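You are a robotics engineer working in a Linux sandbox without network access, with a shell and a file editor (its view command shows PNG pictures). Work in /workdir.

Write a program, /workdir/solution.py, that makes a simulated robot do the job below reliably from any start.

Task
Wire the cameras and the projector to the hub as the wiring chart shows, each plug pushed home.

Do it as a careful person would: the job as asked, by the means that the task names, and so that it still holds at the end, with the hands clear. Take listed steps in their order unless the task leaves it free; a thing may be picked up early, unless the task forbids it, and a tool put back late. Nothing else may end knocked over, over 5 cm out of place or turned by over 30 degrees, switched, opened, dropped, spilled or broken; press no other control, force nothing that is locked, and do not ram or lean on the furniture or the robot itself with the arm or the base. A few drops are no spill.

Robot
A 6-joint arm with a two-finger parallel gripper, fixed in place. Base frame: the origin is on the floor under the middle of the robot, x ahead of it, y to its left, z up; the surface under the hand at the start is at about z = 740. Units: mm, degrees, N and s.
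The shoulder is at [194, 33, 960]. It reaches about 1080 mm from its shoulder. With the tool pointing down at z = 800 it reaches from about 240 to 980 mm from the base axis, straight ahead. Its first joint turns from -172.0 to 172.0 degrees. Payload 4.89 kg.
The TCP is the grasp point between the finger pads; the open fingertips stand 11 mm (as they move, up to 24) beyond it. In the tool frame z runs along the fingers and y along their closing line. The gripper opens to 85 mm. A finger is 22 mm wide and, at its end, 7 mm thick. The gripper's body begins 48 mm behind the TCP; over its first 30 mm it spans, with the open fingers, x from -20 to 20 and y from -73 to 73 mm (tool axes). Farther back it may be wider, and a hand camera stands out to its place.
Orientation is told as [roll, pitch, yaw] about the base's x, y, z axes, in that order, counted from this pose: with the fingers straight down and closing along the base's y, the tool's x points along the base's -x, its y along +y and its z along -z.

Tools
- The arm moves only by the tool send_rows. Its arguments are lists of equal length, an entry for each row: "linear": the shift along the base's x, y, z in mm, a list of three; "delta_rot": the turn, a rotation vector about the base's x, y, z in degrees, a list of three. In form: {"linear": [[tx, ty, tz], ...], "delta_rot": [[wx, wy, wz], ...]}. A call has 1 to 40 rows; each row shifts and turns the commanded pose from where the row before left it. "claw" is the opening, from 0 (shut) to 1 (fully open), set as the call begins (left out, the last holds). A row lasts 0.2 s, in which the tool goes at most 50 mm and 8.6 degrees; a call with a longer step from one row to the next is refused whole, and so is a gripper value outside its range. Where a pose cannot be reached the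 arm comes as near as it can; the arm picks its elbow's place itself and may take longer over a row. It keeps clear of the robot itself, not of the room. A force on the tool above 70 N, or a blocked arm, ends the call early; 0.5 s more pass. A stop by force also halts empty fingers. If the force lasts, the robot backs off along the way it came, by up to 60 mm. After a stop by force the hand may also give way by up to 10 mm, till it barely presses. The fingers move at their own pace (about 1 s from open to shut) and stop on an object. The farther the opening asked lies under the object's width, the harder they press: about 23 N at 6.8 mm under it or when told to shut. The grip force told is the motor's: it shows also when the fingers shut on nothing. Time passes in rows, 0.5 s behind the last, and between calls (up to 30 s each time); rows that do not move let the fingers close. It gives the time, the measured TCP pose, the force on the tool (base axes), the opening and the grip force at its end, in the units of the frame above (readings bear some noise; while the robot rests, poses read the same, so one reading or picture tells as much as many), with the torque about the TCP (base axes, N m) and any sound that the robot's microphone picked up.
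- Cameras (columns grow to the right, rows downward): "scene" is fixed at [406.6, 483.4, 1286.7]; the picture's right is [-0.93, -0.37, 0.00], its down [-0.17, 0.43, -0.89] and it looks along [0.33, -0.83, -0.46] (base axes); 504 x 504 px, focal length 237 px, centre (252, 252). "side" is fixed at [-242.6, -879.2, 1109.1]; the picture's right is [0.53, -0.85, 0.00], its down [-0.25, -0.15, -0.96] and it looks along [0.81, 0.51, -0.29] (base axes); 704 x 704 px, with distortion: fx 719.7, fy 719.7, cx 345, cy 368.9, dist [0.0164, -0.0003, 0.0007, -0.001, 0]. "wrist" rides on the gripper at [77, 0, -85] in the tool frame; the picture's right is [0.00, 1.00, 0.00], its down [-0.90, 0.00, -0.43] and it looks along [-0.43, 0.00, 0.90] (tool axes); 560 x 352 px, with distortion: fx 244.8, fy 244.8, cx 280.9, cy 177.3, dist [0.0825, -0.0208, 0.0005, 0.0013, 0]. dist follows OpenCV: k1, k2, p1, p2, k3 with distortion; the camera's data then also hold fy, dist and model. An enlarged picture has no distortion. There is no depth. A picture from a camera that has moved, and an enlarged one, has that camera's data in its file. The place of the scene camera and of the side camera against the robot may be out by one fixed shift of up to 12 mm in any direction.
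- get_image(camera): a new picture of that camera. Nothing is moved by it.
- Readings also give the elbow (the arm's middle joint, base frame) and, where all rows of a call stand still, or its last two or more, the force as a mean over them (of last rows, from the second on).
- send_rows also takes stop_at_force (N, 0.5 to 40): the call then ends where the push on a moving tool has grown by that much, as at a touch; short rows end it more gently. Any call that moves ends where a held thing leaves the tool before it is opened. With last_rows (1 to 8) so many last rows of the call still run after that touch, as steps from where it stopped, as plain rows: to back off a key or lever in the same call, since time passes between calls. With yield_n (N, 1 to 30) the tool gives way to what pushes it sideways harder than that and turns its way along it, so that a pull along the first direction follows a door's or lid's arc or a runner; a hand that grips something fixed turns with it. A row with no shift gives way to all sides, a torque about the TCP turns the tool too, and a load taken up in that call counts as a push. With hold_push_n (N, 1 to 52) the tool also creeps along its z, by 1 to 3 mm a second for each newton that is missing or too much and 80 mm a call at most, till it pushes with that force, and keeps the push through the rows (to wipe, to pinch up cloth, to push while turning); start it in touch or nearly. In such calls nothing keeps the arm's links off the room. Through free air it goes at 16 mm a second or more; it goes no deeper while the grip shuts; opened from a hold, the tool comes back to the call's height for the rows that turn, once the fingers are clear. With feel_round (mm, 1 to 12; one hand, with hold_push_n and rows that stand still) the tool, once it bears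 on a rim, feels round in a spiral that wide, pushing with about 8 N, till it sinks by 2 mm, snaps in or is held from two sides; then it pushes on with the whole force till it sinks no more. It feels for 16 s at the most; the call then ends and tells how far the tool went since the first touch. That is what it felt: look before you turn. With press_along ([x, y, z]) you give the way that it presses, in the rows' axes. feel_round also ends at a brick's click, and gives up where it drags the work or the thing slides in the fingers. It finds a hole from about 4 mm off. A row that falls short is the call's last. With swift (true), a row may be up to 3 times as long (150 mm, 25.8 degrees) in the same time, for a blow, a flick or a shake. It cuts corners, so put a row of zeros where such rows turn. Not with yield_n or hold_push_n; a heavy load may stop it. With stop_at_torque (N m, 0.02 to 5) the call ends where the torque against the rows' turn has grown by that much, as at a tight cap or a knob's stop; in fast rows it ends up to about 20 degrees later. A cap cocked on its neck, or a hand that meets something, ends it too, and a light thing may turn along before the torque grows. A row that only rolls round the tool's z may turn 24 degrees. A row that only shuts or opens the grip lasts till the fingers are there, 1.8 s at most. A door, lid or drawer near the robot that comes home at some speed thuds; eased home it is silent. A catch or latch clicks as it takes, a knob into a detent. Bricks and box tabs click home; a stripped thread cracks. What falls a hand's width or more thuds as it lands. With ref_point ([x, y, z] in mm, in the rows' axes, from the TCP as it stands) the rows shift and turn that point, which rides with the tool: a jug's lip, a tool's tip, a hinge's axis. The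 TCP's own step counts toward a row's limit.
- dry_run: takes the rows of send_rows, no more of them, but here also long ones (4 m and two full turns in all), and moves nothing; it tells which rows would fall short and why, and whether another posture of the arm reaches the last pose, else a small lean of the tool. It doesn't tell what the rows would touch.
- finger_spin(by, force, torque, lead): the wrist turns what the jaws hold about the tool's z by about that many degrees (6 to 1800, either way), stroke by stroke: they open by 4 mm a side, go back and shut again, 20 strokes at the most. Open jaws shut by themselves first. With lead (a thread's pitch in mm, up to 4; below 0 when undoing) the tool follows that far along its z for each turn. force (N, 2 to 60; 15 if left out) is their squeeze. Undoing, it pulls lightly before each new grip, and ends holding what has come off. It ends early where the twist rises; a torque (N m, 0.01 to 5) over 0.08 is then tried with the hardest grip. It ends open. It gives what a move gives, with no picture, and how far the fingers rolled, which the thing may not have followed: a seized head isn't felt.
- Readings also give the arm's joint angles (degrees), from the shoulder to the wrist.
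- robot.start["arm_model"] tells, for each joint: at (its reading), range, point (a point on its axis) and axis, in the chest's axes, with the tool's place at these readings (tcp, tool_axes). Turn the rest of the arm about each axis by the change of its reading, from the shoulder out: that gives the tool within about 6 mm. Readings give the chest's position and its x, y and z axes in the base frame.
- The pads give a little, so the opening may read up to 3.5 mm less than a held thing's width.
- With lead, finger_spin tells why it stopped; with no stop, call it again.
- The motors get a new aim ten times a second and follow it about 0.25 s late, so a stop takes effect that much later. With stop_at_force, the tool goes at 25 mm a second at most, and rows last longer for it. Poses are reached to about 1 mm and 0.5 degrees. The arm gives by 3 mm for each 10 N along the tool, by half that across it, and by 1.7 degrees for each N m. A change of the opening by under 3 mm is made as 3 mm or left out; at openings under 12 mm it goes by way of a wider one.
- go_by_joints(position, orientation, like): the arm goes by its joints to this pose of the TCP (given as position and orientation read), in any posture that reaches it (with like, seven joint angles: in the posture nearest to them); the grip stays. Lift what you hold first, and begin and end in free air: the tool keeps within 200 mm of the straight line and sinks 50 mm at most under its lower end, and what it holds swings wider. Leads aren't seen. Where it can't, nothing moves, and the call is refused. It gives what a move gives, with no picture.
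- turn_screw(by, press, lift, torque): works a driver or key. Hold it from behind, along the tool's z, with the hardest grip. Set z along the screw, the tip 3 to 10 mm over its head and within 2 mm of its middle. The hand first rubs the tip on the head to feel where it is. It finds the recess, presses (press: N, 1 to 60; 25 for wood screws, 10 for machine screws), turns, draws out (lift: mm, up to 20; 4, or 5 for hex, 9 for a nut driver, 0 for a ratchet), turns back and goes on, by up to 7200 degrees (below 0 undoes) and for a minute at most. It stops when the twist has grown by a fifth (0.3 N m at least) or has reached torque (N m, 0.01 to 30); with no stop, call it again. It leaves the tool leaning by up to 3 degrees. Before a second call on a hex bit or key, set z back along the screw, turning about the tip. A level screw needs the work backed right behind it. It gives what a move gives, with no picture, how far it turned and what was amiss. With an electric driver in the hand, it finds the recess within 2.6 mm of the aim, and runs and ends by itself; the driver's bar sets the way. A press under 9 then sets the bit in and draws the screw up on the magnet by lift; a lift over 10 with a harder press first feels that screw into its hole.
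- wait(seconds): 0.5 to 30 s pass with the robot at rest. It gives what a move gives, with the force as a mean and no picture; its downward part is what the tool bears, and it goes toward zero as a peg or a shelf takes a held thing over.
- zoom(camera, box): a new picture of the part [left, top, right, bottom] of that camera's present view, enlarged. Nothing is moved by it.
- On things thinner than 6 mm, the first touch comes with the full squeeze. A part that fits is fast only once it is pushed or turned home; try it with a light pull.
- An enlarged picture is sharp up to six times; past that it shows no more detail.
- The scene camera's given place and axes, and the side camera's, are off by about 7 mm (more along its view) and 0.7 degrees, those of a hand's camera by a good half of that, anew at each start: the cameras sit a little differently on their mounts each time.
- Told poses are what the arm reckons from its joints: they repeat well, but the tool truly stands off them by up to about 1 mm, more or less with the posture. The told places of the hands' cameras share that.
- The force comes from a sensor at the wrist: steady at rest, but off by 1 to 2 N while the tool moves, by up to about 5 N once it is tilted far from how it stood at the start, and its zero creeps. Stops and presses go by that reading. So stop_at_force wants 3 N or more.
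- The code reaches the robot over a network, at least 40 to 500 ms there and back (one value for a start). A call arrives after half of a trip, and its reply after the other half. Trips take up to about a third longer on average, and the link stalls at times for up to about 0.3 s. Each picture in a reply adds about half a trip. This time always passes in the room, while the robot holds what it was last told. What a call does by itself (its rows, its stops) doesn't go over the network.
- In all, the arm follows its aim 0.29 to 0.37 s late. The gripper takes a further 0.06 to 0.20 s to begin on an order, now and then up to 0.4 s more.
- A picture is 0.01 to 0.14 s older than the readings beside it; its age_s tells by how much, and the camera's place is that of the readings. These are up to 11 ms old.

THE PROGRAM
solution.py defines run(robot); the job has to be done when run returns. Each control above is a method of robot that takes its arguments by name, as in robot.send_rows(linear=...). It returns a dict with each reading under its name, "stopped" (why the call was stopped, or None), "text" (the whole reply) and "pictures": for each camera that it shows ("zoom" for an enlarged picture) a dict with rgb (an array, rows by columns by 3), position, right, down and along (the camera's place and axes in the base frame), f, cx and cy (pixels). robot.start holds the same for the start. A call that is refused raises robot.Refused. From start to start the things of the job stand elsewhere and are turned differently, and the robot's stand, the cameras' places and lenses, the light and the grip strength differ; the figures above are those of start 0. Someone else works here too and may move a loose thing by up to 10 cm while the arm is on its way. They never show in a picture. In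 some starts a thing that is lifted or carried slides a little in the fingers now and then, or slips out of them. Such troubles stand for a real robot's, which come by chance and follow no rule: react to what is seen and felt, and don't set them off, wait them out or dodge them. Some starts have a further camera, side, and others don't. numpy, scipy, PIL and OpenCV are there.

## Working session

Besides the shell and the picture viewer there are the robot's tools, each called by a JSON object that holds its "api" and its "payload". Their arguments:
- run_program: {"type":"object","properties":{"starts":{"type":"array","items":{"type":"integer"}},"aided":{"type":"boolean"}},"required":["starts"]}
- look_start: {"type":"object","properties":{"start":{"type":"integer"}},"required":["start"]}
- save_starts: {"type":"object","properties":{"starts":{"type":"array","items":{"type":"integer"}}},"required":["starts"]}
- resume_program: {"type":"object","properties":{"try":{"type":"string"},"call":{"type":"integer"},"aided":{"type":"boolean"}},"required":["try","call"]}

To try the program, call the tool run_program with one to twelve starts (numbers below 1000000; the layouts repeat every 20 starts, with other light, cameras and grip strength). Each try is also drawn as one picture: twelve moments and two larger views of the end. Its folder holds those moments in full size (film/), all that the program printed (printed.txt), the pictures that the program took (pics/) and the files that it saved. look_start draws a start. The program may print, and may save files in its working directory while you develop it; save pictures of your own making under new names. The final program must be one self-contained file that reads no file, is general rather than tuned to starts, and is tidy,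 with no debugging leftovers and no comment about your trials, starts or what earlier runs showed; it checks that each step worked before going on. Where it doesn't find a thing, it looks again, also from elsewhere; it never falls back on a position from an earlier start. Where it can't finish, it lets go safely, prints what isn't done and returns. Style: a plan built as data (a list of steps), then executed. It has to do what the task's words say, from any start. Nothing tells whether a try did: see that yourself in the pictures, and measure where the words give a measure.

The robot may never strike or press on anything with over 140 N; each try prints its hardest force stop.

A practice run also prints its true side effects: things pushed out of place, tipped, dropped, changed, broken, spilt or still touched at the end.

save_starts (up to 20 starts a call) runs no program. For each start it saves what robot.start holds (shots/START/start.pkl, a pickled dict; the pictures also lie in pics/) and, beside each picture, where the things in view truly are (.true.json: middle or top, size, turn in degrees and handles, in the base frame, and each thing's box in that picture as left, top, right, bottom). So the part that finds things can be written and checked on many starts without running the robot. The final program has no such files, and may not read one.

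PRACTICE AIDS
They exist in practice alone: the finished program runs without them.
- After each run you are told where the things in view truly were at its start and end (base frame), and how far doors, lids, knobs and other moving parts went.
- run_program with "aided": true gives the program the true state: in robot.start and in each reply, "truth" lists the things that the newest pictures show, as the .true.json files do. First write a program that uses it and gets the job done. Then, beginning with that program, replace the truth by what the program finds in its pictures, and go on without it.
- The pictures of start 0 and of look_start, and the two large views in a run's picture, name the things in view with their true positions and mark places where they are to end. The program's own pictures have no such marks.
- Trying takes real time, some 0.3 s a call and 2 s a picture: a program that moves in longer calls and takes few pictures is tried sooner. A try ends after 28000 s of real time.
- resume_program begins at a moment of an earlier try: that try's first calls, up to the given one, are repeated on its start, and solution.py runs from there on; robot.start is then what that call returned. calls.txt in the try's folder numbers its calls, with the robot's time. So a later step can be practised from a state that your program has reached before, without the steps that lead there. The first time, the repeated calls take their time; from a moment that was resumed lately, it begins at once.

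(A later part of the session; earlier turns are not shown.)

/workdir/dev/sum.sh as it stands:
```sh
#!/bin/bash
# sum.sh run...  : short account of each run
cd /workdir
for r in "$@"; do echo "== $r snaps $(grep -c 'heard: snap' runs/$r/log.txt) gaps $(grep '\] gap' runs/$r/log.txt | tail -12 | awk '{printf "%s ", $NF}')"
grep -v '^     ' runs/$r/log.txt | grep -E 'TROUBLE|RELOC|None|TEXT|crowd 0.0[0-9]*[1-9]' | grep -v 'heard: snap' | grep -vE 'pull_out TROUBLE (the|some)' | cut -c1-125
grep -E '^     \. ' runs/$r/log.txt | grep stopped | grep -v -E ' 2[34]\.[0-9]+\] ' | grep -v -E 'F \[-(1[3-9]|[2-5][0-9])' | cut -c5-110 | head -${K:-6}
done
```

```bash
cd /workdir; cat dev/x_debug.py; cat dev/maps.py; dev/sum.sh 024_start103 024_start127 024_start99
```

```text
# ======== debugging (not part of the final file)
import pickle, time as _time
_st={'n':0,'bench':None}
def _r(a,n=1): return np.round(np.asarray(a,float),n).tolist()
def _pl(p,rig=True):
    if p is None: return 'None'
    R=_st['bench'].rig
    if rig: return '%s(%s y%.0f p%.1f r%.1f)'%(p.lead,_r(R.from_base(p.middle)+[0,0,45]),wrap(p.yaw-R.yaw),p.pitch,p.roll)
    return '%s(%s y%.1f p%.1f r%.1f)'%(p.lead,_r(p.front,2),p.yaw,p.pitch,p.roll)
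_log=open('log.txt','w')
def D(*a):
    b=_st['bench']; print('[%d %.0fs]'%(_st['n'],b.arm.reply['time_s'] if b else 0),*a,file=_log,flush=True)
class _Spy:
    def __init__(s,r): s._r=r; s.start=r.start; s.Refused=r.Refused
    def __getattr__(s,k):
        f=getattr(s._r,k)
        def g(**kw):
            r=f(**kw); _st['n']+=1; b=_st['bench']
            if b is not None and b.rig is not None and k in('send_rows','wait') and (_st.get('v') or r['stopped']):
                R=b.rig; print('     .',_st['n'],k[:4],_r(R.from_base(r['position'])+[0,0,45],2),_r(np.array(r['orientation'])-[0,0,R.yaw]),'F',_r(np.array(r['contact_force'])@R.axes),'w',r['grip_width'],(r['stopped'] or '')[:110],file=_log,flush=True)
            t=r.get('text','')
            for line in t.split('\n'):
                if any(w in line.lower() for w in('sound','click','thud','heard')): D('TEXT',line)
            return r
        return g
def _wrap(cls,name,show,verbose=False):
    if not hasattr(cls,name): return
    f=getattr(cls,name)
    def g(self,*a,**k):
        old=_st.get('v'); _st['v']=verbose or old
        try: r=f(self,*a,**k)
        except Trouble as e:
            D(name,'TROUBLE',e); raise
        finally: _st['v']=old
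        t=show(self,a,r)
        if t is not None: D(name,t)
        return r
    setattr(cls,name,g)
_PAL=np.array([[0,0,0],[120,140,160],[50,50,50]]+[{'blue':[0,0,255],'green':[0,200,0],'white':[255,255,255],'red':[255,0,0],'yellow':[255,220,0],'purple':[190,0,255]}[k] for k in KIND],np.uint8)
def _survey(b,a,r):
    cv2.imwrite('map_%04d.png'%_st['n'],_PAL[b.table.labels][:,:,::-1]); return ''
def _xy(p): return _r(_st['bench'].rig.from_base(p)+[0,0,45],0)
def _g(r):
    R=_st['bench'].rig
    return 'None' if r is None else '%s y%.0f p%.0f r%.0f open %.0f'%(_r(R.from_base(r.pose.position)+[0,0,45]),r.pose.yaw-R.yaw,r.pose.pitch,r.pose.roll,r.opening)
_wrap(Scout,'survey',_survey)
_wrap(Bench,'find_rig',lambda b,a,r:(pickle.dump(dict(origin=b.rig.origin,yaw=b.rig.yaw,mount=b.arm.mount),open('rig.pkl','wb')),'%s %.2f %s'%(_r(b.rig.origin),b.rig.yaw,_r(b.arm.mount,2)))[1])
_wrap(Bench,'loose_ends',lambda b,a,r:' '.join(_pl(p)+'>'+n for p,n in r))
_wrap(Scout,'inspect',lambda b,a,r:_pl(r[0]))
_wrap(Bench,'least_crowded',lambda b,a,r:None if (r is None and a[1].func is cord_crowding) else _g(r)+(' crowd %.3f'%a[1](r) if r else ''))
_wrap(Bench,'take',lambda b,a,r:'%s felt %.2f w %.1f'%(_g(a[0]),r-b.rig.table,b.arm.opening))
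_wrap(Bench,'pick',lambda b,a,r:_pl(r,False))
_wrap(Scout,'in_hand',lambda b,a,r:_pl(r[0],False))
_wrap(Bench,'lifted_way',lambda b,a,r:'%s room %.0f'%(_xy(a[0]),b.scout.table.values_at(b.scout.table.room(_st['lead']),a[0])))
_pi=Bench.plug_in
def _pi2(b,lead,w):
    _st['lead']=lead; return _pi(b,lead,w)
Bench.plug_in=_pi2
_wrap(Bench,'lay_out',lambda b,a,r:'RELOCATED %s at %s'%(a,_xy(b.arm.aim.position)))
_wrap(Bench,'pull_out',lambda b,a,r:None)
_wrap(Bench,'bring',lambda b,a,r:'F %s'%_r(b.arm.force@b.rig.axes))
_wrap(Bench,'insert',lambda b,a,r:a[1],True)
_wrap(Bench,'put_back',lambda b,a,r:'')
_rc=raised_to_cord
def raised_to_cord(t,l,g,c):
    r=_rc(t,l,g,c); D("cord width",round(under_fingers(t,l,g)[0],2),"lift",round(r.pose.position[2]-g.pose.position[2])); return r
_wrap(Scout,'gap',lambda b,a,r:'%s %s'%(a[0],None if r is None else round(r,2)))
_fp,_fs=fit_plug,find_socket
def fit_plug(S,g,*a,**k):
    r=_fp(S,g,*a,**k); print('     fit',_pl(r[0]),'%.2f'%r[1],file=_log)
    if len({id(c.view) for c in S})==1:
        v=S[0].view; im=v.rgb.copy(); pts=np.vstack([c.edges(v,r[0])[0] for c in S])
        for u in v.project(r[0].to_base(pts)): cv2.circle(im,tuple(np.round(u*8).astype(int)),8,(255,0,255),-1,cv2.LINE_AA,3)
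        cv2.imwrite('fit_%04d.png'%_st['n'],im[:,:,::-1])
    return r
def find_socket(v,rig,name,*a):
    r=_fs(v,rig,name,*a)
    if _st['bench'].rig is not None: D('socket',name,None if r is None else _r(rig.from_base(r)[1:]-[SOCKET_Y[name],0],2))
    return r
_init=Bench.__init__
def _i(self,robot):
    _init(self,_Spy(robot)); _st['bench']=self
Bench.__init__=_i
_wd=Bench.withdraw
def _wd2(b):
    b.scout.survey(); _wd(b)
Bench.withdraw=_wd2
import sys,glob,cv2,numpy as np,os
# maps.py run [run...] -> pics/m.png
ims=[]
sc=float(os.environ.get('S',0.45)); cols=int(os.environ.get('C',5))
for r in sys.argv[1:]:
    fs=sorted(glob.glob('/workdir/runs/%s/map_*.png'%r))
    sel=os.environ.get('N')
    if sel: a,b=sel.split(':'); fs=fs[int(a) if a else None:int(b) if b else None]
    row=[]
    for f in fs:
        im=cv2.imread(f)[60:,60:950]; im=cv2.resize(im,None,fx=sc,fy=sc,interpolation=cv2.INTER_AREA)
        cv2.putText(im,r.split('start')[1]+':'+os.path.basename(f)[4:-4],(3,im.shape[0]-4),0,0.45,(0,0,255),1); row.append(np.pad(im,((0,2),(0,2),(0,0))))
    if not os.environ.get('PACK'):
        while len(row)%cols: row.append(np.zeros_like(row[0]))
    ims+=row
while len(ims)%cols: ims.append(np.zeros_like(ims[0]))
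cv2.imwrite('/workdir/pics/m.png',np.vstack([np.hstack(ims[i:i+cols]) for i in range(0,len(ims),cols)]))
== 024_start103 snaps 12 gaps -0.18 -0.4 -0.04 -0.36 -0.17 -0.56 -0.27 -0.47 -0.34 -0.65 -0.79 -0.6 
[59 77s] least_crowded None
[65 83s] least_crowded None
[86 151s] lay_out RELOCATED ('red', np.float64(32.21312178426281)) at [-213.0, 326.0, 76.0]
[337 669s] least_crowded None
[572 1137s] least_crowded None
[578 1143s] least_crowded None
[599 1211s] lay_out RELOCATED ('blue', np.float64(78.42061995130359)) at [-194.0, 125.0, 76.0]
[614 1234s] least_crowded None
[666 1348s] least_crowded None
[686 1385s] lay_out RELOCATED ('blue', np.float64(37.01120274416924)) at [-201.0, 264.0, 76.0]
[701 1408s] least_crowded None
[704 1414s] inspect None
[724 1455s] lay_out RELOCATED ('blue', np.float64(66.83649318148025)) at [-182.0, 287.0, 76.0]
[739 1478s] least_crowded None
[742 1483s] inspect None
[762 1524s] lay_out RELOCATED ('blue', np.float64(117.37540228076908)) at [-149.0, 326.0, 78.0]
[777 1546s] least_crowded None
[780 1552s] inspect None
[800 1591s] lay_out RELOCATED ('blue', np.float64(34.25097681149034)) at [-205.0, 286.0, 76.0]
[815 1614s] least_crowded None
[818 1617s] inspect None
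[838 1655s] lay_out RELOCATED ('blue', np.float64(66.32619220214)) at [-182.0, 286.0, 76.0]
[853 1678s] least_crowded None
[856 1684s] inspect None
[876 1724s] lay_out RELOCATED ('blue', np.float64(118.63593460159744)) at [-150.0, 327.0, 78.0]
[891 1746s] least_crowded None
[894 1752s] inspect None
[914 1791s] lay_out RELOCATED ('blue', np.float64(31.740214549259726)) at [-204.0, 259.0, 76.0]
[929 1814s] least_crowded None
[932 1819s] inspect None
[952 1859s] lay_out RELOCATED ('blue', np.float64(66.71275143354798)) at [-182.0, 287.0, 76.0]
[967 1882s] least_crowded None
[970 1886s] inspect None
[990 1924s] lay_out RELOCATED ('blue', np.float64(117.4120113002076)) at [-123.0, 381.0, 76.0]
[1005 1946s] least_crowded None
[1025 1984s] lay_out RELOCATED ('blue', np.float64(31.43737424292913)) at [-204.0, 259.0, 76.0]
[1049 2013s] gap HUB DATA A None
[1079 2044s] gap HUB DATA A None
[1097 2070s] least_crowded None
[1100 2075s] inspect None
[1120 2114s] lay_out RELOCATED ('blue', np.float64(31.999999999999943)) at [-204.0, 260.0, 76.0]
[1135 2137s] least_crowded None
[1138 2143s] inspect None
[1158 2182s] lay_out RELOCATED ('blue', np.float64(67.92922337648608)) at [-182.0, 288.0, 76.0]
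[1173 2205s] least_crowded None
[1176 2210s] inspect None
[1196 2251s] lay_out RELOCATED ('blue', np.float64(121.3588331598125)) at [-147.0, 329.0, 78.0]
[1211 2273s] least_crowded None
[1214 2279s] inspect None
[1234 2318s] lay_out RELOCATED ('blue', np.float64(39.93837079934383)) at [-199.0, 266.0, 76.0]
[1249 2341s] least_crowded None
[1252 2346s] inspect None
[1272 2386s] lay_out RELOCATED ('blue', np.float64(67.59873831682879)) at [-181.0, 287.0, 76.0]
[1290 2414s] inspect None
[1310 2455s] lay_out RELOCATED ('blue', np.float64(116.55967760739219)) at [-150.0, 325.0, 78.0]
[1325 2478s] least_crowded None
[1328 2484s] inspect None
[1348 2524s] lay_out RELOCATED ('blue', np.float64(33.225884930281666)) at [-203.0, 261.0, 76.0]
[1363 2547s] least_crowded None
[1366 2553s] inspect None
[1386 2593s] lay_out RELOCATED ('blue', np.float64(66.73730664851081)) at [-182.0, 287.0, 76.0]
[1401 2616s] least_crowded None
[1404 2620s] inspect None
[1424 2658s] lay_out RELOCATED ('blue', np.float64(122.23334392200329)) at [-147.0, 330.0, 78.0]
[1439 2681s] least_crowded None
[1442 2686s] inspect None
[1462 2727s] lay_out RELOCATED ('blue', np.float64(36.74585472763234)) at [-202.0, 264.0, 76.0]
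[1486 2757s] gap HUB DATA A None
[1516 2790s] gap HUB DATA A None
[1534 2818s] least_crowded None
[1537 2823s] inspect None
[1557 2862s] lay_out RELOCATED ('blue', np.float64(32.39707528719953)) at [-204.0, 260.0, 76.0]
[1572 2886s] least_crowded None
[1575 2892s] inspect None
[1595 2933s] lay_out RELOCATED ('blue', np.float64(72.59850223079368)) at [-178.0, 291.0, 76.0]
[1610 2956s] least_crowded None
[1613 2961s] inspect None
[1633 3002s] lay_out RELOCATED ('blue', np.float64(122.47777633682924)) at [-146.0, 330.0, 78.0]
[1648 3026s] least_crowded None
[1651 3031s] inspect None
[1671 3070s] lay_out RELOCATED ('blue', np.float64(33.60083444903566)) at [-204.0, 299.0, 76.0]
[1686 3093s] least_crowded None
[1689 3097s] inspect None
[1709 3135s] lay_out RELOCATED ('blue', np.float64(67.11966211868926)) at [-182.0, 287.0, 76.0]
[1724 3158s] least_crowded None
[1727 3161s] inspect None
[1747 3199s] lay_out RELOCATED ('blue', np.float64(117.88132795661238)) at [-149.0, 326.0, 78.0]
[1762 3222s] least_crowded None
[1765 3227s] inspect None
[1785 3266s] lay_out RELOCATED ('blue', np.float64(33.330446614376854)) at [-204.0, 307.0, 76.0]
[1800 3290s] least_crowded None
[1820 3329s] lay_out RELOCATED ('blue', np.float64(67.83417301625576)) at [-175.0, 283.0, 76.0]
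[1838 3359s] inspect None
[1858 3400s] lay_out RELOCATED ('blue', np.float64(119.04945791088619)) at [-149.0, 328.0, 78.0]
[1873 3423s] least_crowded None
[1876 3428s] inspect None
[1896 3468s] lay_out RELOCATED ('blue', np.float64(34.91527080414818)) at [-204.0, 295.0, 76.0]
[1920 3497s] gap HUB DATA A None
[1950 3527s] gap HUB DATA A None
[1968 3554s] least_crowded None
[1971 3559s] inspect None
[1991 3598s] lay_out RELOCATED ('blue', np.float64(35.07277244671264)) at [-198.0, 345.0, 76.0]
 . 759 send [-149.18, 325.94, 27.88] [0.1, 0.0, -129.4] F [1.6, -1.1, 1.5] w 3.1 stopped in row 3: the for
 . 873 send [-149.88, 326.79, 27.98] [-0.1, -0.1, -129.1] F [2.0, -1.3, 0.7] w 3.1 stopped in row 3: the f
 . 1193 send [-147.27, 328.56, 28.28] [-0.2, -0.3, -129.5] F [2.1, 0.4, 0.2] w 3.1 stopped in row 3: the f
 . 1307 send [-150.02, 325.24, 27.88] [-0.2, -0.1, -129.6] F [0.8, 0.4, 1.1] w 3.1 stopped in row 3: the f
 . 1421 send [-147.2, 330.19, 27.98] [0.1, 0.0, -129.3] F [1.1, 0.1, 1.4] w 2.9 stopped in row 3: the forc
 . 1630 send [-146.21, 330.05, 28.08] [0.1, 0.2, -129.2] F [1.2, 0.8, 0.7] w 2.9 stopped in row 3: the for
== 024_start127 snaps 12 gaps -0.33 0.51 -0.32 -0.02 -0.14 -0.13 -0.05 -0.52 -0.49 -0.34 -0.58 -0.7 
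[617 1003s] least_crowded None
[625 1012s] least_crowded None
[646 1080s] lay_out RELOCATED ('blue', np.float64(35.33783343092409)) at [-237.0, 276.0, 76.0]
[725 1213s] least_crowded None
[728 1220s] inspect None
[748 1259s] lay_out RELOCATED ('blue', np.float64(32.72580388441524)) at [-123.0, 439.0, 76.0]
[772 1302s] bring TROUBLE the lead is caught, or the arm cannot get there
[796 1332s] inspect None
[811 1361s] bring TROUBLE the lead is caught, or the arm cannot get there
[836 1396s] least_crowded [-101.5, 378.0, 26.7] y81 p6 r1 open 27 crowd 0.004
[845 1419s] bring TROUBLE the lead is caught, or the arm cannot get there
[865 1449s] inspect None
[877 1457s] least_crowded [-101.3, 379.7, 24.7] y81 p0 r0 open 27 crowd 0.001
[890 1481s] bring TROUBLE the lead is caught, or the arm cannot get there
[917 1514s] least_crowded [-106.0, 352.3, 37.3] y77 p15 r-25 open 28 crowd 0.089
[923 1525s] take TROUBLE the fingers shut to 0.0 mm instead of 18 mm
[923 1525s] pick TROUBLE the fingers shut to 0.0 mm instead of 18 mm
[945 1550s] inspect None
[952 1558s] least_crowded [-99.7, 347.7, 37.3] y66 p12 r-25 open 29 crowd 0.071
[958 1572s] take TROUBLE the fingers shut to 2.8 mm instead of 19 mm
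[958 1572s] pick TROUBLE the fingers shut to 2.8 mm instead of 19 mm
[999 1633s] lay_out RELOCATED ('blue', np.float64(74.2806716753547)) at [-110.0, 399.0, 78.0]
[1024 1671s] inspect None
[1024 1671s] least_crowded [-130.0, 314.0, 24.0] y57 p0 r0 open 14 crowd 0.081
[1042 1710s] lay_out RELOCATED ('blue', np.float64(116.49831796645243)) at [-96.0, 359.0, 77.0]
[1074 1746s] pick None
[1084 1784s] lay_out RELOCATED ('blue', 0.0, True) at [-261.0, 52.0, 68.0]
[1096 1801s] gap CAMERA A DATA None
[1138 1844s] gap CAMERA A DATA None
[1165 1869s] least_crowded None
[1188 1906s] lay_out RELOCATED ('blue', np.float64(39.34383475358059)) at [-195.0, 78.0, 76.0]
 . 180 send [-190.07, 431.77, 22.93] [-0.1, 0.1, 89.8] F [-0.8, 0.1, 0.5] w 29.1 stopped in row 9: the for
 . 771 send [-99.92, 397.48, 131.23] [-0.1, 0.2, 66.8] F [0.4, -0.1, -3.7] w 16.8 stopped in row 5: the fo
 . 810 send [-99.42, 398.39, 133.13] [-0.2, 0.0, 67.2] F [1.2, -0.2, -3.8] w 17.2 stopped in row 5: the fo
 . 844 send [-101.47, 392.1, 139.63] [-0.3, 0.1, 65.9] F [1.0, -1.7, -1.3] w 16.8 stopped in row 5: the fo
 . 886 send [-101.05, 379.09, 87.63] [-0.4, 0.2, 81.0] F [-0.3, -0.8, 0.3] w 3.2 stopped in row 4: the for
 . 889 send [-100.06, 395.21, 139.93] [0.6, 0.0, 65.6] F [1.4, -2.5, -3.9] w 3.2 stopped in row 5: the for
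== 024_start99 snaps 12 gaps -0.24 -0.15 -0.08 -0.1 -0.22 -0.44 -0.24 -0.45 -0.42 0.34 -0.05 0.35 
[458 939s] least_crowded None
[461 949s] inspect None
[461 949s] least_crowded [-229.0, 69.0, 24.0] y124 p0 r0 open 14 crowd 0.005
[465 960s] least_crowded [-232.0, 72.0, 24.0] y124 p0 r0 open 14 crowd 0.001
[482 997s] lay_out RELOCATED ('green', np.float64(38.22967328563662)) at [-145.0, 68.0, 76.0]
[497 1022s] least_crowded None
[497 1022s] least_crowded [-140.0, 10.0, 24.0] y63 p0 r0 open 14 crowd 0.004
[517 1065s] lay_out RELOCATED ('green', np.float64(74.69856163617062)) at [-138.0, 44.0, 76.0]
[532 1092s] least_crowded None
[535 1096s] inspect None
[535 1096s] least_crowded [-169.0, 6.0, 24.0] y-136 p0 r0 open 14 crowd 0.006
[538 1101s] least_crowded [-168.0, 5.0, 24.0] y-137 p0 r0 open 14 crowd 0.001
[555 1138s] lay_out RELOCATED ('green', np.float64(171.56335492906027)) at [-85.0, -66.0, 76.0]
[570 1166s] least_crowded None
[573 1169s] inspect None
[588 1201s] lay_out TROUBLE the lead is caught, or the arm cannot get there
[610 1244s] least_crowded [-96.5, 13.9, 24.7] y-213 p0 r0 open 27 crowd 0.002
[621 1270s] bring TROUBLE the lead is caught, or the arm cannot get there
[643 1314s] inspect None
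[649 1330s] inspect None
[652 1339s] least_crowded [-92.0, -16.0, 24.0] y-122 p0 r0 open 14 crowd 0.003
[667 1381s] lay_out RELOCATED ('green', np.float64(33.915149801009036)) at [-161.0, 77.0, 76.0]
[704 1459s] least_crowded [-208.0, -206.0, 24.0] y-133 p0 r0 open 14 crowd 0.001
[719 1493s] lay_out RELOCATED ('green', np.float64(123.50158985465968)) at [-111.0, -127.0, 85.0]
[734 1519s] least_crowded [-130.2, -140.9, 28.8] y8 p0 r0 open 27 crowd 0.018
 . 587 send [-111.88, 10.43, 196.24] [-0.3, 0.4, 91.1] F [2.4, -1.4, -4.8] w 2.8 stopped in row 3: the for
 . 620 send [-99.29, 19.47, 195.14] [0.2, -0.1, 198.9] F [0.5, -1.6, -3.6] w 17.2 stopped in row 11: the f
 . 716 send [-111.11, -126.96, 35.04] [-0.1, -0.1, 202.7] F [-0.6, 0.1, 1.1] w 2.8 stopped in row 3: the f
```

```bash
cd /workdir; S=0.5 C=3 N=10:22 python3 dev/maps.py 024_start103; sed -n '/^\[560/,/^\[800/p' runs/024_start103/log.txt | head -5; grep -n -E '^\[(56[0-9]|5[7-9][0-9]|6[0-9][0-9]|7[0-9][0-9]) ' runs/024_start103/log.txt | cut -c1-200 | head -70
```

```text
354:[566 1126s] survey 
355:[566 1126s] loose_ends blue([-72.0, 352.0, 5.5] y84 p0.0 r0.0)>HUB DATA A blue([-133.0, 353.0, 5.5] y90 p0.0 r0.0)>CAMERA A DATA
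357:[572 1137s] inspect blue([-72.7, 352.1, 5.5] y86 p0.0 r0.0)
358:[572 1137s] least_crowded None
379:[578 1143s] inspect blue([-132.5, 352.6, 5.5] y90 p0.0 r0.0)
380:[578 1143s] least_crowded None
381:[578 1143s] least_crowded [-80.0, 260.0, 24.0] y90 p0 r0 open 14 crowd 0.000
382:[581 1149s] least_crowded [-79.0, 258.0, 24.0] y92 p0 r0 open 14 crowd 0.000
383:[581 1149s] cord width 4.24 lift 0
385:[589 1164s] take [-79.0, 258.0, 24.0] y92 p0 r0 open 14 felt -0.72 w 3.6
386:[589 1164s] lifted_way [-225.0, 263.0, 5.0] room 60
387:[599 1211s] lay_out RELOCATED ('blue', np.float64(78.42061995130359)) at [-194.0, 125.0, 76.0]
388:[608 1224s] survey 
389:[608 1224s] loose_ends blue([-162.0, 44.0, 5.5] y-60 p0.0 r0.0)>HUB DATA A blue([-245.0, 269.0, 5.5] y108 p0.0 r0.0)>CAMERA A DATA blue([-179.0, 167.0, 8.5] y-150 p0.0 r90.0)>CAMERA A DATA
392:[614 1234s] inspect blue([-161.2, 41.7, 9.1] y-63 p-0.8 r38.1)
393:[614 1234s] least_crowded None
395:[620 1244s] inspect blue([-244.4, 268.1, 5.5] y106 p0.0 r0.0)
396:[620 1244s] least_crowded [-243.5, 264.7, 24.7] y106 p0 r0 open 27 crowd 0.000
398:[628 1258s] take [-243.5, 264.7, 24.7] y106 p0 r0 open 27 felt -0.22 w 16.9
399:[628 1258s] pick blue([18.23, -0.0, -19.7] y0.0 p0.3 r0.0)
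400:[628 1258s] lifted_way [-232.0, 202.0, 5.0] room 60
401:[636 1308s] bring F [1.1, -1.3, -0.2]
405:[638 1310s] in_hand blue([18.16, 0.46, -18.58] y-0.1 p-3.5 r0.0)
406:[638 1310s] socket CAMERA A DATA [-0.38, 0.22]
412:[643 1316s] TEXT heard: snap
418:[648 1325s] insert CAMERA A DATA
420:[651 1328s] gap CAMERA A DATA -0.34
421:[660 1339s] survey 
422:[660 1339s] loose_ends blue([-215.0, 270.0, 5.5] y-72 p0.0 r0.0)>HUB DATA A
425:[666 1348s] inspect blue([-214.7, 269.4, 8.8] y-72 p-0.2 r44.7)
426:[666 1348s] least_crowded None
427:[666 1348s] least_crowded [-229.0, 319.0, 24.0] y-84 p0 r0 open 14 crowd 0.000
428:[669 1351s] least_crowded [-228.0, 318.0, 24.0] y-83 p0 r0 open 14 crowd 0.000
429:[669 1351s] cord width 4.32 lift 0
431:[677 1366s] take [-228.0, 318.0, 24.0] y-83 p0 r0 open 14 felt -0.82 w 2.9
432:[686 1385s] lay_out RELOCATED ('blue', np.float64(37.01120274416924)) at [-201.0, 264.0, 76.0]
433:[695 1398s] survey 
434:[695 1398s] loose_ends blue([-233.0, 237.0, 5.5] y-108 p0.0 r0.0)>HUB DATA A blue([-125.0, 357.0, 8.5] y6 p0.0 r90.0)>HUB DATA A
437:[701 1408s] inspect blue([-232.1, 236.6, 8.5] y-107 p-1.1 r39.2)
438:[701 1408s] least_crowded None
439:[704 1414s] inspect None
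440:[704 1414s] least_crowded [-209.0, 314.0, 24.0] y-116 p0 r0 open 14 crowd 0.000
441:[707 1420s] least_crowded [-209.0, 314.0, 24.0] y-115 p0 r0 open 14 crowd 0.000
442:[707 1420s] cord width 4.28 lift 0
444:[715 1436s] take [-209.0, 314.0, 24.0] y-115 p0 r0 open 14 felt -0.62 w 2.9
445:[724 1455s] lay_out RELOCATED ('blue', np.float64(66.83649318148025)) at [-182.0, 287.0, 76.0]
446:[733 1468s] survey 
447:[733 1468s] loose_ends blue([-231.0, 247.0, 5.5] y-90 p0.0 r0.0)>HUB DATA A blue([-137.0, 366.0, 8.5] y6 p0.0 r90.0)>HUB DATA A
450:[739 1478s] inspect blue([-231.3, 246.3, 8.7] y-94 p-0.0 r44.6)
451:[739 1478s] least_crowded None
452:[742 1483s] inspect None
453:[742 1483s] least_crowded [-184.0, 359.0, 24.0] y-161 p0 r0 open 14 crowd 0.000
454:[745 1490s] least_crowded [-184.0, 358.0, 24.0] y-160 p0 r0 open 14 crowd 0.000
455:[745 1490s] cord width 4.28 lift 0
457:[753 1505s] take [-184.0, 358.0, 24.0] y-160 p0 r0 open 14 felt -0.72 w 3.1
459:[762 1524s] lay_out RELOCATED ('blue', np.float64(117.37540228076908)) at [-149.0, 326.0, 78.0]
460:[771 1537s] survey 
461:[771 1537s] loose_ends blue([-200.0, 226.0, 5.5] y-84 p0.0 r0.0)>HUB DATA A blue([-130.0, 357.0, 8.5] y18 p0.0 r90.0)>HUB DATA A
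464:[777 1546s] inspect blue([-200.5, 225.3, 9.2] y-85 p-0.1 r44.5)
465:[777 1546s] least_crowded None
466:[780 1552s] inspect None
467:[780 1552s] least_crowded [-204.0, 274.0, 24.0] y-90 p0 r0 open 14 crowd 0.000
468:[783 1557s] least_crowded [-204.0, 274.0, 24.0] y-93 p0 r0 open 14 crowd 0.000
469:[783 1557s] cord width 4.4 lift 0
471:[791 1572s] take [-204.0, 274.0, 24.0] y-93 p0 r0 open 14 felt -0.62 w 2.3
```

View /workdir/pics/m.png

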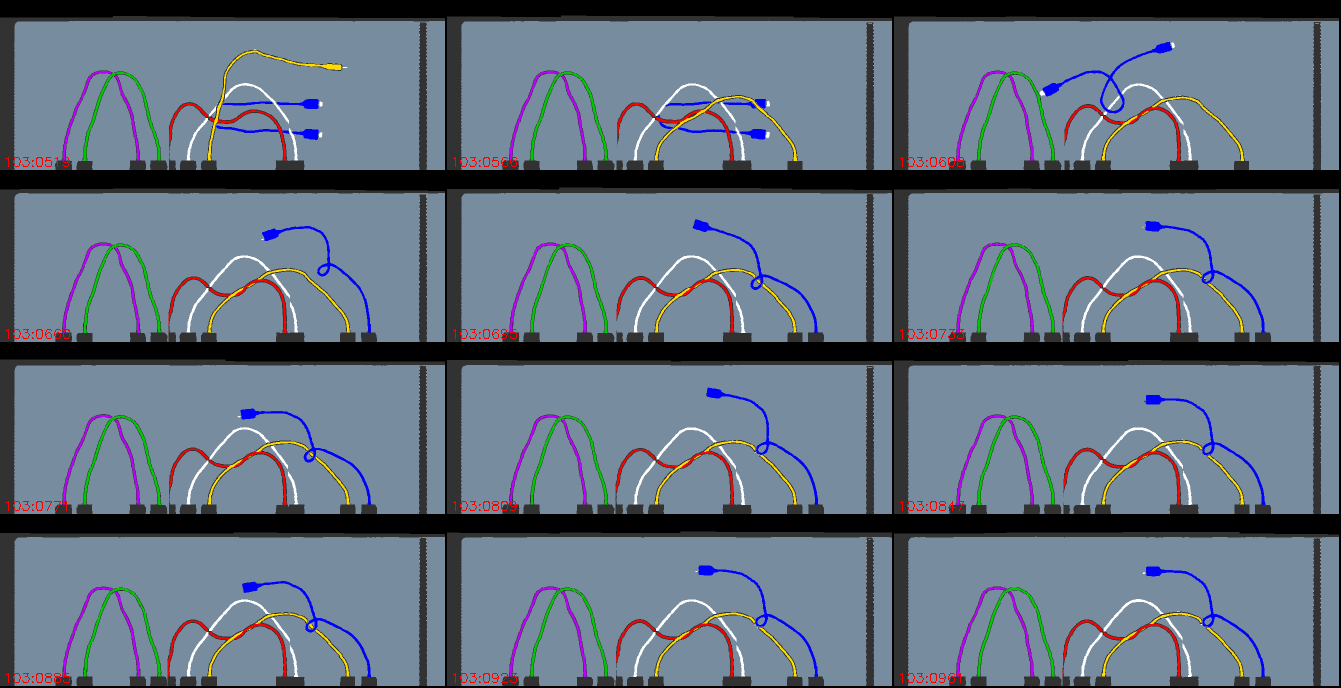

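```bash
cd /workdir; PACK=1 S=0.5 C=3 N=0:1 python3 dev/maps.py $(ls runs | grep '^024_'); cp pics/m.png pics/m0.png; S=0.5 C=3 N=10:25 python3 dev/maps.py 024_start127
```

```text
(no output)
```

View /workdir/pics/m0.png

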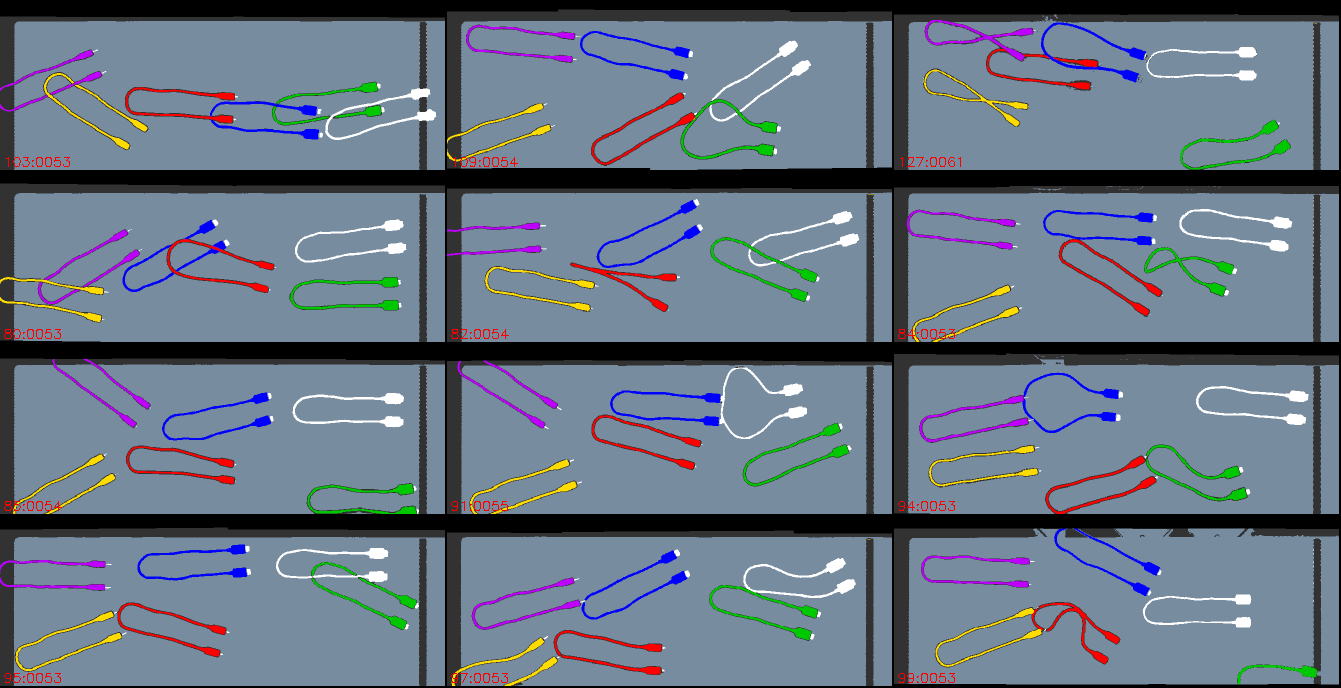

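View /workdir/pics/m.png

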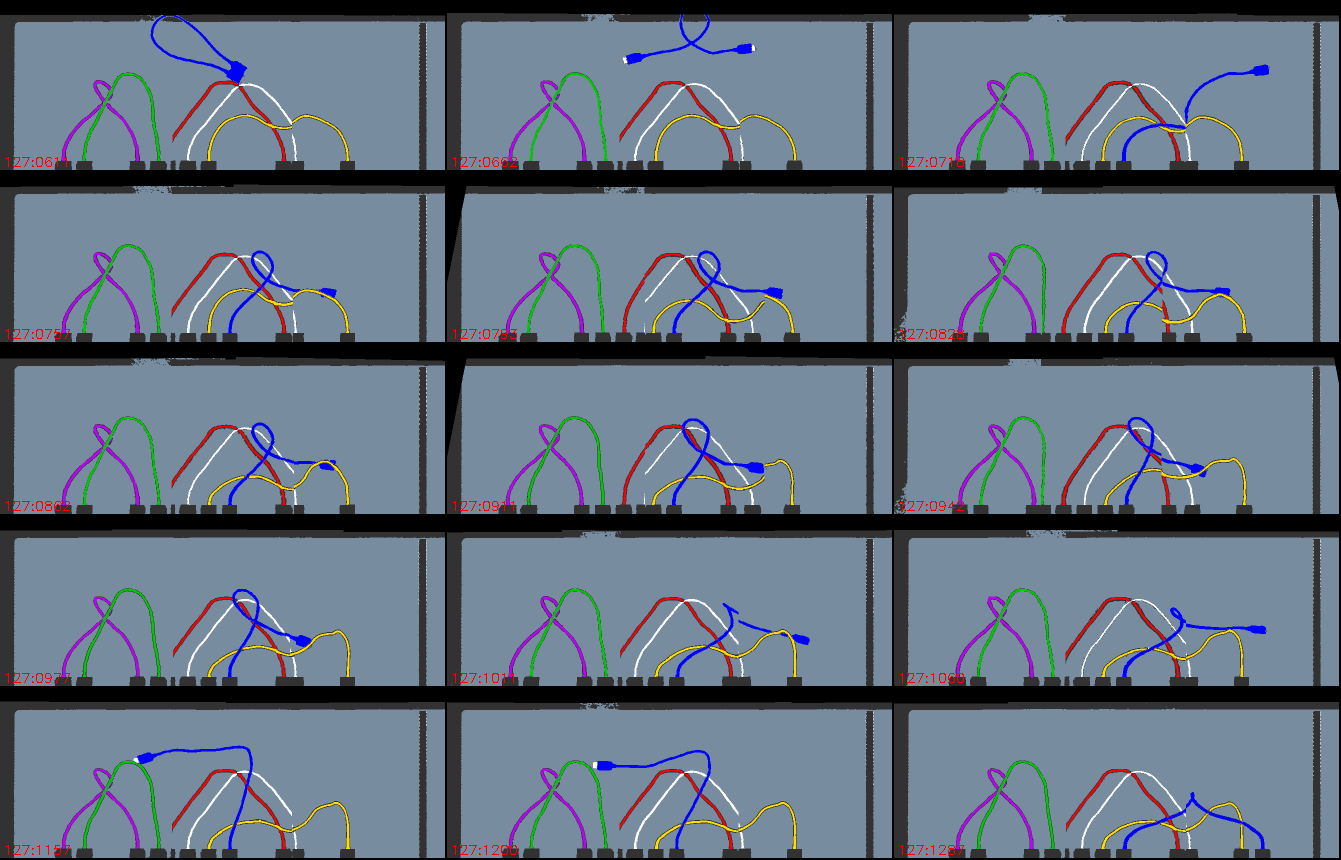

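```bash
cd /workdir; grep -E '^\[(61[0-9]|6[2-9][0-9]|7[0-4][0-9]) ' runs/024_start127/log.txt | cut -c1-200 | head -40; echo; for f in runs/02[014]_*/log.txt; do grep -B1 'least_crowded None' <(grep -v '^     ' $f) | grep 'inspect [a-z]*(' | awk -v f=$f '{print f, $0}'; done | grep -v 024_start103 | sed 's/runs\///; s/\/log.txt//' | cut -c1-130
```

```text
[611 994s] survey 
[611 994s] loose_ends blue([-188.0, 198.0, 5.5] y60 p0.0 r0.0)>HUB DATA A blue([-205.0, 206.0, 5.5] y54 p0.0 r0.0)>CAMERA A DATA
[617 1003s] inspect blue([-188.9, 199.5, 5.5] y62 p0.0 r0.0)
[617 1003s] least_crowded None
[625 1012s] inspect blue([-205.7, 207.5, 5.5] y56 p0.0 r0.0)
[625 1012s] least_crowded None
[625 1012s] least_crowded [-210.0, 154.0, 24.0] y71 p0 r0 open 14 crowd 0.000
[628 1018s] least_crowded [-211.0, 154.0, 24.0] y73 p0 r0 open 14 crowd 0.000
[628 1018s] cord width 4.48 lift 0
[636 1032s] take [-211.0, 154.0, 24.0] y73 p0 r0 open 14 felt -1.07 w 2.8
[636 1032s] lifted_way [-200.0, 95.0, 5.0] room 62
[646 1080s] lay_out RELOCATED ('blue', np.float64(35.33783343092409)) at [-237.0, 276.0, 76.0]
[662 1092s] survey 
[662 1092s] loose_ends blue([-224.0, 104.0, 5.5] y-78 p0.0 r0.0)>HUB DATA A blue([-243.0, 324.0, 5.5] y96 p0.0 r0.0)>CAMERA A DATA blue([-249.0, 223.0, 8.5] y-114 p0.0 r90.0)>CAMERA A DATA
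[672 1102s] inspect blue([-224.4, 103.5, 5.5] y-77 p0.0 r0.0)
[672 1102s] least_crowded [-225.2, 106.9, 24.7] y-77 p0 r0 open 27 crowd 0.000
[680 1116s] take [-225.2, 106.9, 24.7] y-77 p0 r0 open 27 felt -0.97 w 16.8
[680 1116s] pick blue([17.3, -0.0, -19.67] y0.0 p-0.1 r0.0)
[680 1116s] lifted_way [-200.0, 450.0, 5.0] room 97
[688 1172s] bring F [-1.3, -0.6, 0.6]
[690 1173s] in_hand blue([17.93, 0.13, -18.98] y-0.2 p-2.4 r-0.1)
[690 1173s] socket HUB DATA A [-0.04, -0.41]
[695 1178s] TEXT heard: snap
[700 1188s] insert HUB DATA A
[703 1190s] gap HUB DATA A -0.45
[718 1203s] survey 
[718 1203s] loose_ends blue([-200.0, 464.0, 5.5] y102 p0.0 r0.0)>CAMERA A DATA blue([-33.0, 190.0, 8.5] y-18 p0.0 r90.0)>CAMERA A DATA
[725 1213s] inspect blue([-200.4, 463.7, 8.8] y99 p-0.3 r-41.9)
[725 1213s] least_crowded None
[728 1220s] inspect None
[728 1220s] least_crowded [-193.0, 418.0, 24.0] y88 p0 r0 open 14 crowd 0.000
[731 1225s] least_crowded [-195.0, 420.0, 24.0] y92 p0 r0 open 14 crowd 0.000
[731 1225s] cord width 4.36 lift 0
[739 1240s] take [-195.0, 420.0, 24.0] y92 p0 r0 open 14 felt -1.47 w 2.4
[748 1259s] lay_out RELOCATED ('blue', np.float64(32.72580388441524)) at [-123.0, 439.0, 76.0]

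020_start60 [249 434s] inspect yellow([-50.2, -82.6, 5.5] y76 p0.0 r0.9)
020_start60 [300 513s] inspect yellow([-49.9, -82.8, 5.5] y76 p0.0 r0.2)
020_start60 [588 1090s] inspect blue([-183.9, 177.9, 5.5] y111 p0.0 r0.0)
020_start62 [614 1092s] inspect blue([-148.2, 199.3, 5.5] y83 p0.0 r0.0)
020_start62 [680 1212s] inspect blue([-205.2, 245.3, 6.6] y-52 p-1.7 r-10.3)
020_start64 [251 501s] inspect yellow([-60.5, -35.5, 5.5] y111 p0.0 r-0.5)
020_start65 [532 1010s] inspect blue([-184.9, 255.0, 5.5] y106 p0.0 r0.0)
020_start67 [59 83s] inspect red([-214.6, 122.0, 6.0] y83 p0.0 r1.1)
020_start67 [372 721s] inspect purple([-46.5, -162.8, 5.5] y-64 p0.0 r6.5)
020_start67 [613 1200s] inspect blue([-191.3, 200.5, 5.5] y63 p0.0 r0.0)
020_start67 [619 1208s] inspect blue([-191.1, 200.2, 5.5] y62 p0.0 r0.0)
020_start69 [564 1016s] inspect blue([-182.3, 185.5, 5.5] y72 p0.0 r0.0)
020_start69 [570 1024s] inspect blue([-204.1, 189.8, 5.5] y65 p0.0 r0.0)
020_start71 [254 453s] inspect yellow([-56.3, -26.4, 5.5] y110 p0.0 r1.4)
020_start77 [59 80s] inspect red([-31.4, 142.4, 6.0] y87 p0.0 r0.9)
020_start77 [261 475s] inspect yellow([-45.8, -64.1, 5.5] y125 p0.0 r2.7)
020_start78 [243 468s] inspect yellow([-47.6, 21.0, 5.5] y56 p0.0 r-0.0)
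020_start79 [450 842s] inspect green([-235.4, 125.7, 8.5] y71 p0.0 r90.0)
020_start79 [485 902s] inspect green([-165.7, 93.3, 9.2] y120 p-0.4 r141.9)
021_start107 [59 78s] inspect red([-215.1, 122.2, 6.0] y83 p0.0 r-0.1)
021_start107 [559 1070s] inspect blue([-205.3, 207.1, 5.5] y56 p0.0 r0.0)
021_start118 [260 513s] inspect yellow([-47.9, 20.6, 5.5] y58 p0.0 r0.5)
021_start81 [255 460s] inspect yellow([-27.9, 51.3, 14.2] y85 p-3.3 r-5.8)
021_start83 [62 79s] inspect red([-147.3, 183.7, 6.0] y85 p0.0 r0.8)
021_start83 [68 85s] inspect red([-101.5, 180.3, 6.0] y86 p0.0 r0.6)
021_start83 [355 682s] inspect purple([-138.1, 116.4, 5.5] y119 p0.0 r-1.3)
021_start83 [613 1165s] inspect blue([-72.1, 352.9, 5.5] y86 p0.0 r0.0)
021_start83 [619 1172s] inspect blue([-126.2, 353.7, 5.5] y87 p0.0 r0.0)
021_start86 [252 471s] inspect yellow([-32.5, -69.3, 5.5] y105 p0.0 r2.4)
021_start87 [59 78s] inspect red([-215.1, 121.7, 6.0] y83 p0.0 r1.7)
021_start87 [548 1048s] inspect blue([-187.6, 197.3, 5.5] y61 p0.0 r0.0)
021_start87 [554 1056s] inspect blue([-204.4, 205.9, 5.5] y54 p0.0 r0.0)
021_start87 [640 1260s] inspect blue([-198.6, 459.3, 8.1] y93 p-0.2 r-18.0)
021_start89 [562 1032s] inspect blue([-182.0, 185.3, 5.5] y72 p0.0 r0.0)
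021_start89 [568 1040s] inspect blue([-204.3, 189.8, 5.5] y65 p0.0 r0.0)
021_start89 [605 1126s] inspect blue([-213.6, 326.1, 9.7] y72 p-5.6 r16.4)
021_start89 [698 1307s] inspect blue([-314.4, 241.0, 4.7] y-150 p-0.9 r21.6)
021_start93 [265 512s] inspect yellow([-46.9, -9.9, 5.5] y89 p0.0 r1.4)
021_start96 [59 91s] inspect red([-49.6, 151.3, 6.0] y97 p0.0 r0.6)
021_start96 [544 1164s] inspect blue([-185.0, 210.4, 5.5] y91 p0.0 r0.0)
021_start98 [251 458s] inspect yellow([-47.4, 20.9, 5.5] y57 p0.0 r-0.5)
024_start109 [546 1092s] inspect blue([-204.0, 190.0, 5.5] y66 p0.0 r0.0)
024_start109 [552 1100s] inspect blue([-182.2, 185.7, 5.5] y72 p0.0 r0.0)
024_start127 [617 1003s] inspect blue([-188.9, 199.5, 5.5] y62 p0.0 r0.0)
024_start127 [625 1012s] inspect blue([-205.7, 207.5, 5.5] y56 p0.0 r0.0)
024_start127 [725 1213s] inspect blue([-200.4, 463.7, 8.8] y99 p-0.3 r-41.9)
024_start127 [1165 1869s] inspect blue([-200.3, 19.2, 6.2] y-73 p-0.6 r12.5)
024_start80 [249 437s] inspect yellow([-50.1, -82.6, 5.5] y76 p0.0 r0.9)
024_start80 [548 1025s] inspect blue([-184.4, 177.7, 5.5] y111 p0.0 r0.0)
024_start84 [249 469s] inspect yellow([-61.1, -35.5, 5.5] y111 p0.0 r1.2)
024_start84 [497 1004s] inspect yellow([-231.7, 253.3, 5.5] y110 p0.0 r-0.8)
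024_start84 [535 1088s] inspect yellow([-44.3, 18.6, 5.5] y-37 p0.0 r10.9)
024_start85 [529 1049s] inspect blue([-185.2, 255.1, 5.5] y105 p0.0 r0.0)
024_start91 [263 452s] inspect yellow([-56.1, -26.5, 5.5] y110 p0.0 r1.2)
024_start97 [59 76s] inspect red([-31.3, 142.7, 6.0] y87 p0.0 r0.5)
024_start97 [259 462s] inspect yellow([-45.9, -63.9, 5.5] y125 p0.0 r-0.3)
024_start99 [458 939s] inspect green([-233.6, 120.3, 8.5] y83 p0.0 r90.0)
024_start99 [497 1022s] inspect green([-156.5, 93.6, 8.9] y117 p-0.4 r-39.1)
024_start99 [532 1092s] inspect green([-189.9, 84.0, 7.9] y136 p-0.9 r-19.8)
024_start99 [570 1166s] inspect green([-66.6, 17.4, 5.5] y68 p0.0 r0.0)
```

```bash
cd /workdir; for f in runs/0{16,17,18,19,20,21,22,23,24}_*/log.txt; do grep -v '^     ' $f | awk -v f=$f '/\] inspect (blue|green|white)\(/{ r=$NF; gsub(/[r)]/,"",r); r=r+0; a=r; if(a<0)a=-a; while(a>=90)a-=90; if(a>45)a=90-a; if(a>6){keep=6; last=$0; printed=0; next} else keep=0} keep>0{ if($0 ~ /take/ && $0 !~ /open 14/ && !printed){print f; print last; printed=1} if(printed && $0 !~ /lifted_way|bring F/) print; keep--}'; done | sed 's/runs\///; s/\/log.txt//' | cut -c1-130
```

```text
016_start51
[295 520s] inspect white([-205.0, 356.8, 9.8] y108 p6.6 r8.6)
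[303 536s] take [-202.2, 357.5, 28.8] y108 p7 r9 open 30 felt -1.25 w 20.0
[303 536s] pick white([15.81, -0.0, -19.49] y0.0 p-0.0 r0.0)
[312 555s] in_hand white([16.47, 0.26, -19.03] y0.0 p-1.6 r0.0)
[312 555s] socket PROJECTOR VIDEO [0.09, 0.21]
024_start127
[917 1514s] inspect blue([-94.7, 346.2, 10.7] y77 p14.7 r-32.1)
[923 1525s] take TROUBLE the fingers shut to 0.0 mm instead of 18 mm
[923 1525s] pick TROUBLE the fingers shut to 0.0 mm instead of 18 mm
[926 1530s] put_back 
[942 1543s] survey 
[942 1543s] loose_ends blue([-94.0, 333.0, 8.5] y78 p0.0 r90.0)>CAMERA A DATA blue([-34.0, 197.0, 8.5] y-18 p0.0 r90.0)>CAMERA A D
024_start127
[952 1558s] inspect blue([-89.6, 340.8, 11.3] y66 p12.3 r-37.0)
[958 1572s] take TROUBLE the fingers shut to 2.8 mm instead of 19 mm
[958 1572s] pick TROUBLE the fingers shut to 2.8 mm instead of 19 mm
[961 1576s] put_back 
[977 1588s] survey 
[977 1588s] loose_ends blue([-91.0, 335.0, 5.5] y72 p0.0 r0.0)>CAMERA A DATA blue([-33.0, 191.0, 8.5] y-18 p0.0 r90.0)>CAMERA A DAgrep: runs/017_*/log.txt: No such file or directory
```

```bash
cd /workdir; cat dev/pic_of.py; ls dev; ls runs/024_start127/pics | sed -n '1,6p'; tail -40 runs/024_start103/log.txt | grep -v '^     ' | head -5; grep -v '^     ' runs/024_start103/log.txt | grep -A22 '^\[1991' | cut -c1-150
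```

```text
import os,re,json,glob,numpy as np,cv2
def pics_of(run):
    calls=[int(l.split()[0]) for l in open(f'/workdir/runs/{run}/calls.txt') if l.split()[-1] in('zoom','get_image') or ' zoom' in l or ' get_image' in l]
    fs=sorted(f for f in glob.glob(f'/workdir/runs/{run}/pics/*.png') if not os.path.basename(f).startswith('000_'))
    fs.sort(key=lambda f:int(os.path.basename(f).split('_')[0]))
    return calls,fs
def load(f):
    d=json.load(open(f[:-4]+'.json')); d['rgb']=cv2.imread(f)[:,:,::-1].copy(); return d
base.py
build.sh
drift.py
geo.py
ld.py
m1.py
m2.py
m3.py
maps.py
mont.py
parts
parts_012
parts_016
parts_020
parts_021
parts_024
pic_of.py
sum.sh
t_hand.py
t_reach.py
t_rig.py
v1.py
v2.py
v3.py
v4.py
v5.py
v6.py
v7.py
x_collect.py
x_debug.py
x_hang.py
x_resume.py
x_run1.py
x_t1.py
x_t2.py
x_t3.py
x_t4.py
x_t5.py
000_scene.json
000_scene.png
000_side.json
000_side.png
000_wrist.json
000_wrist.png
[2023 3656s] socket HUB DATA A [-0.15, 0.34]
[2028 3662s] TEXT heard: snap
[2033 3672s] insert HUB DATA A
[2036 3674s] gap HUB DATA A -0.53
[2039 3678s] gap CAMERA A DATA -0.18
[1991 3598s] lay_out RELOCATED ('blue', np.float64(35.07277244671264)) at [-198.0, 345.0, 76.0]
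[2000 3612s] survey 
[2000 3612s] loose_ends blue([-246.0, 297.0, 5.5] y-114 p0.0 r0.0)>HUB DATA A blue([-138.0, 390.0, 8.5] y-108 p0.0 r90.0)>HUB DATA A
[2006 3622s] inspect blue([-246.3, 295.4, 7.3] y-115 p5.1 r-0.7)
[2006 3622s] least_crowded [-245.3, 296.9, 26.1] y-115 p5 r-1 open 27 crowd 0.000
[2014 3636s] take [-245.3, 296.9, 26.1] y-115 p5 r-1 open 27 felt -0.17 w 17.2
[2014 3636s] pick blue([17.8, -0.0, -18.43] y0.0 p-0.1 r0.0)
[2021 3655s] bring F [1.8, 0.2, -0.4]
[2023 3656s] in_hand blue([18.94, 0.24, -18.55] y-0.4 p1.4 r0.2)
[2023 3656s] socket HUB DATA A [-0.15, 0.34]
[2028 3662s] TEXT heard: snap
[2033 3672s] insert HUB DATA A
[2036 3674s] gap HUB DATA A -0.53
[2039 3678s] gap CAMERA A DATA -0.18
[2042 3681s] gap CAMERA A SYNC -0.4
[2045 3685s] gap PROJECTOR VIDEO -0.04
[2048 3688s] gap PROJECTOR POWER -0.36
[2051 3691s] gap HUB DATA A -0.17
[2054 3694s] gap HUB SYNC A -0.56
[2057 3696s] gap HUB VIDEO -0.27
[2060 3699s] gap HUB POWER -0.47
[2063 3702s] gap HUB DATA B -0.34
[2066 3705s] gap HUB SYNC B -0.65
```

```bash
cd /workdir; cat dev/x_resume.py; cat dev/build.sh; sed -n '645,668p' runs/024_start103/calls.txt | cut -c1-100; sed -n '700,727p' runs/024_start127/calls.txt | cut -c1-100; ls runs/024_start103 | grep -v -E '^(map|fit)_'
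```

```text
def resumed(robot, start, run_dir, filled):
    class R:
        def __init__(s): s.start=pickle.load(open('/workdir/shots/%d/start.pkl'%start,'rb')); s.Refused=robot.Refused
        def __getattr__(s,k): return getattr(robot,k)
    b=Bench(R()); b.arm.rest(); b.arm.aim=b.arm.pose._replace(pitch=round(b.arm.pose.pitch),roll=0.0)
    d=pickle.load(open('/workdir/runs/%s/rig.pkl'%run_dir,'rb'))
    b.rig=Rig(d['origin'],d['yaw']); b.arm.mount=d['mount']; b.scout=Scout(b.arm,b.rig)
    b.scout.filled={n:0.0 for n in filled}
    return b
#!/bin/bash
cd /workdir; cat dev/parts/*.py "$@" > solution.py; python3 -c "import ast;ast.parse(open('solution.py').read())"
645 1319.9 s send_rows
646 1321.3 s send_rows
647 1322.4 s wait
648 1325.2 s send_rows
649 1326.5 s send_rows
650 1327.7 s wait
651 1327.8 s zoom
652 1330.1 s send_rows
653 1331.2 s wait
654 1331.3 s zoom
655 1333.8 s send_rows
656 1334.9 s wait
657 1335.0 s zoom
658 1337.5 s send_rows
659 1338.7 s wait
660 1338.8 s zoom
661 1343.6 s send_rows
662 1344.7 s wait
663 1344.8 s zoom
664 1346.5 s send_rows
665 1347.6 s wait
666 1347.7 s zoom
667 1349.7 s send_rows
668 1350.8 s wait
700 1187.9 s send_rows
701 1189.2 s send_rows
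702 1190.3 s wait
703 1190.4 s zoom
704 1193.2 s send_rows
705 1194.3 s wait
706 1194.4 s zoom
707 1194.5 s zoom
708 1197.7 s send_rows
709 1198.8 s wait
710 1198.9 s zoom
711 1199.0 s zoom
712 1199.2 s zoom
713 1199.3 s zoom
714 1199.4 s zoom
715 1201.7 s send_rows
716 1202.8 s wait
717 1202.9 s zoom
718 1203.0 s zoom
719 1209.4 s send_rows
720 1210.4 s wait
721 1210.7 s zoom
722 1210.8 s zoom
723 1212.3 s send_rows
724 1213.4 s wait
725 1213.5 s zoom
726 1218.8 s send_rows
727 1219.8 s wait
calls.txt
film
film.png
log.txt
pics
printed.txt
rig.pkl
solution.py
```

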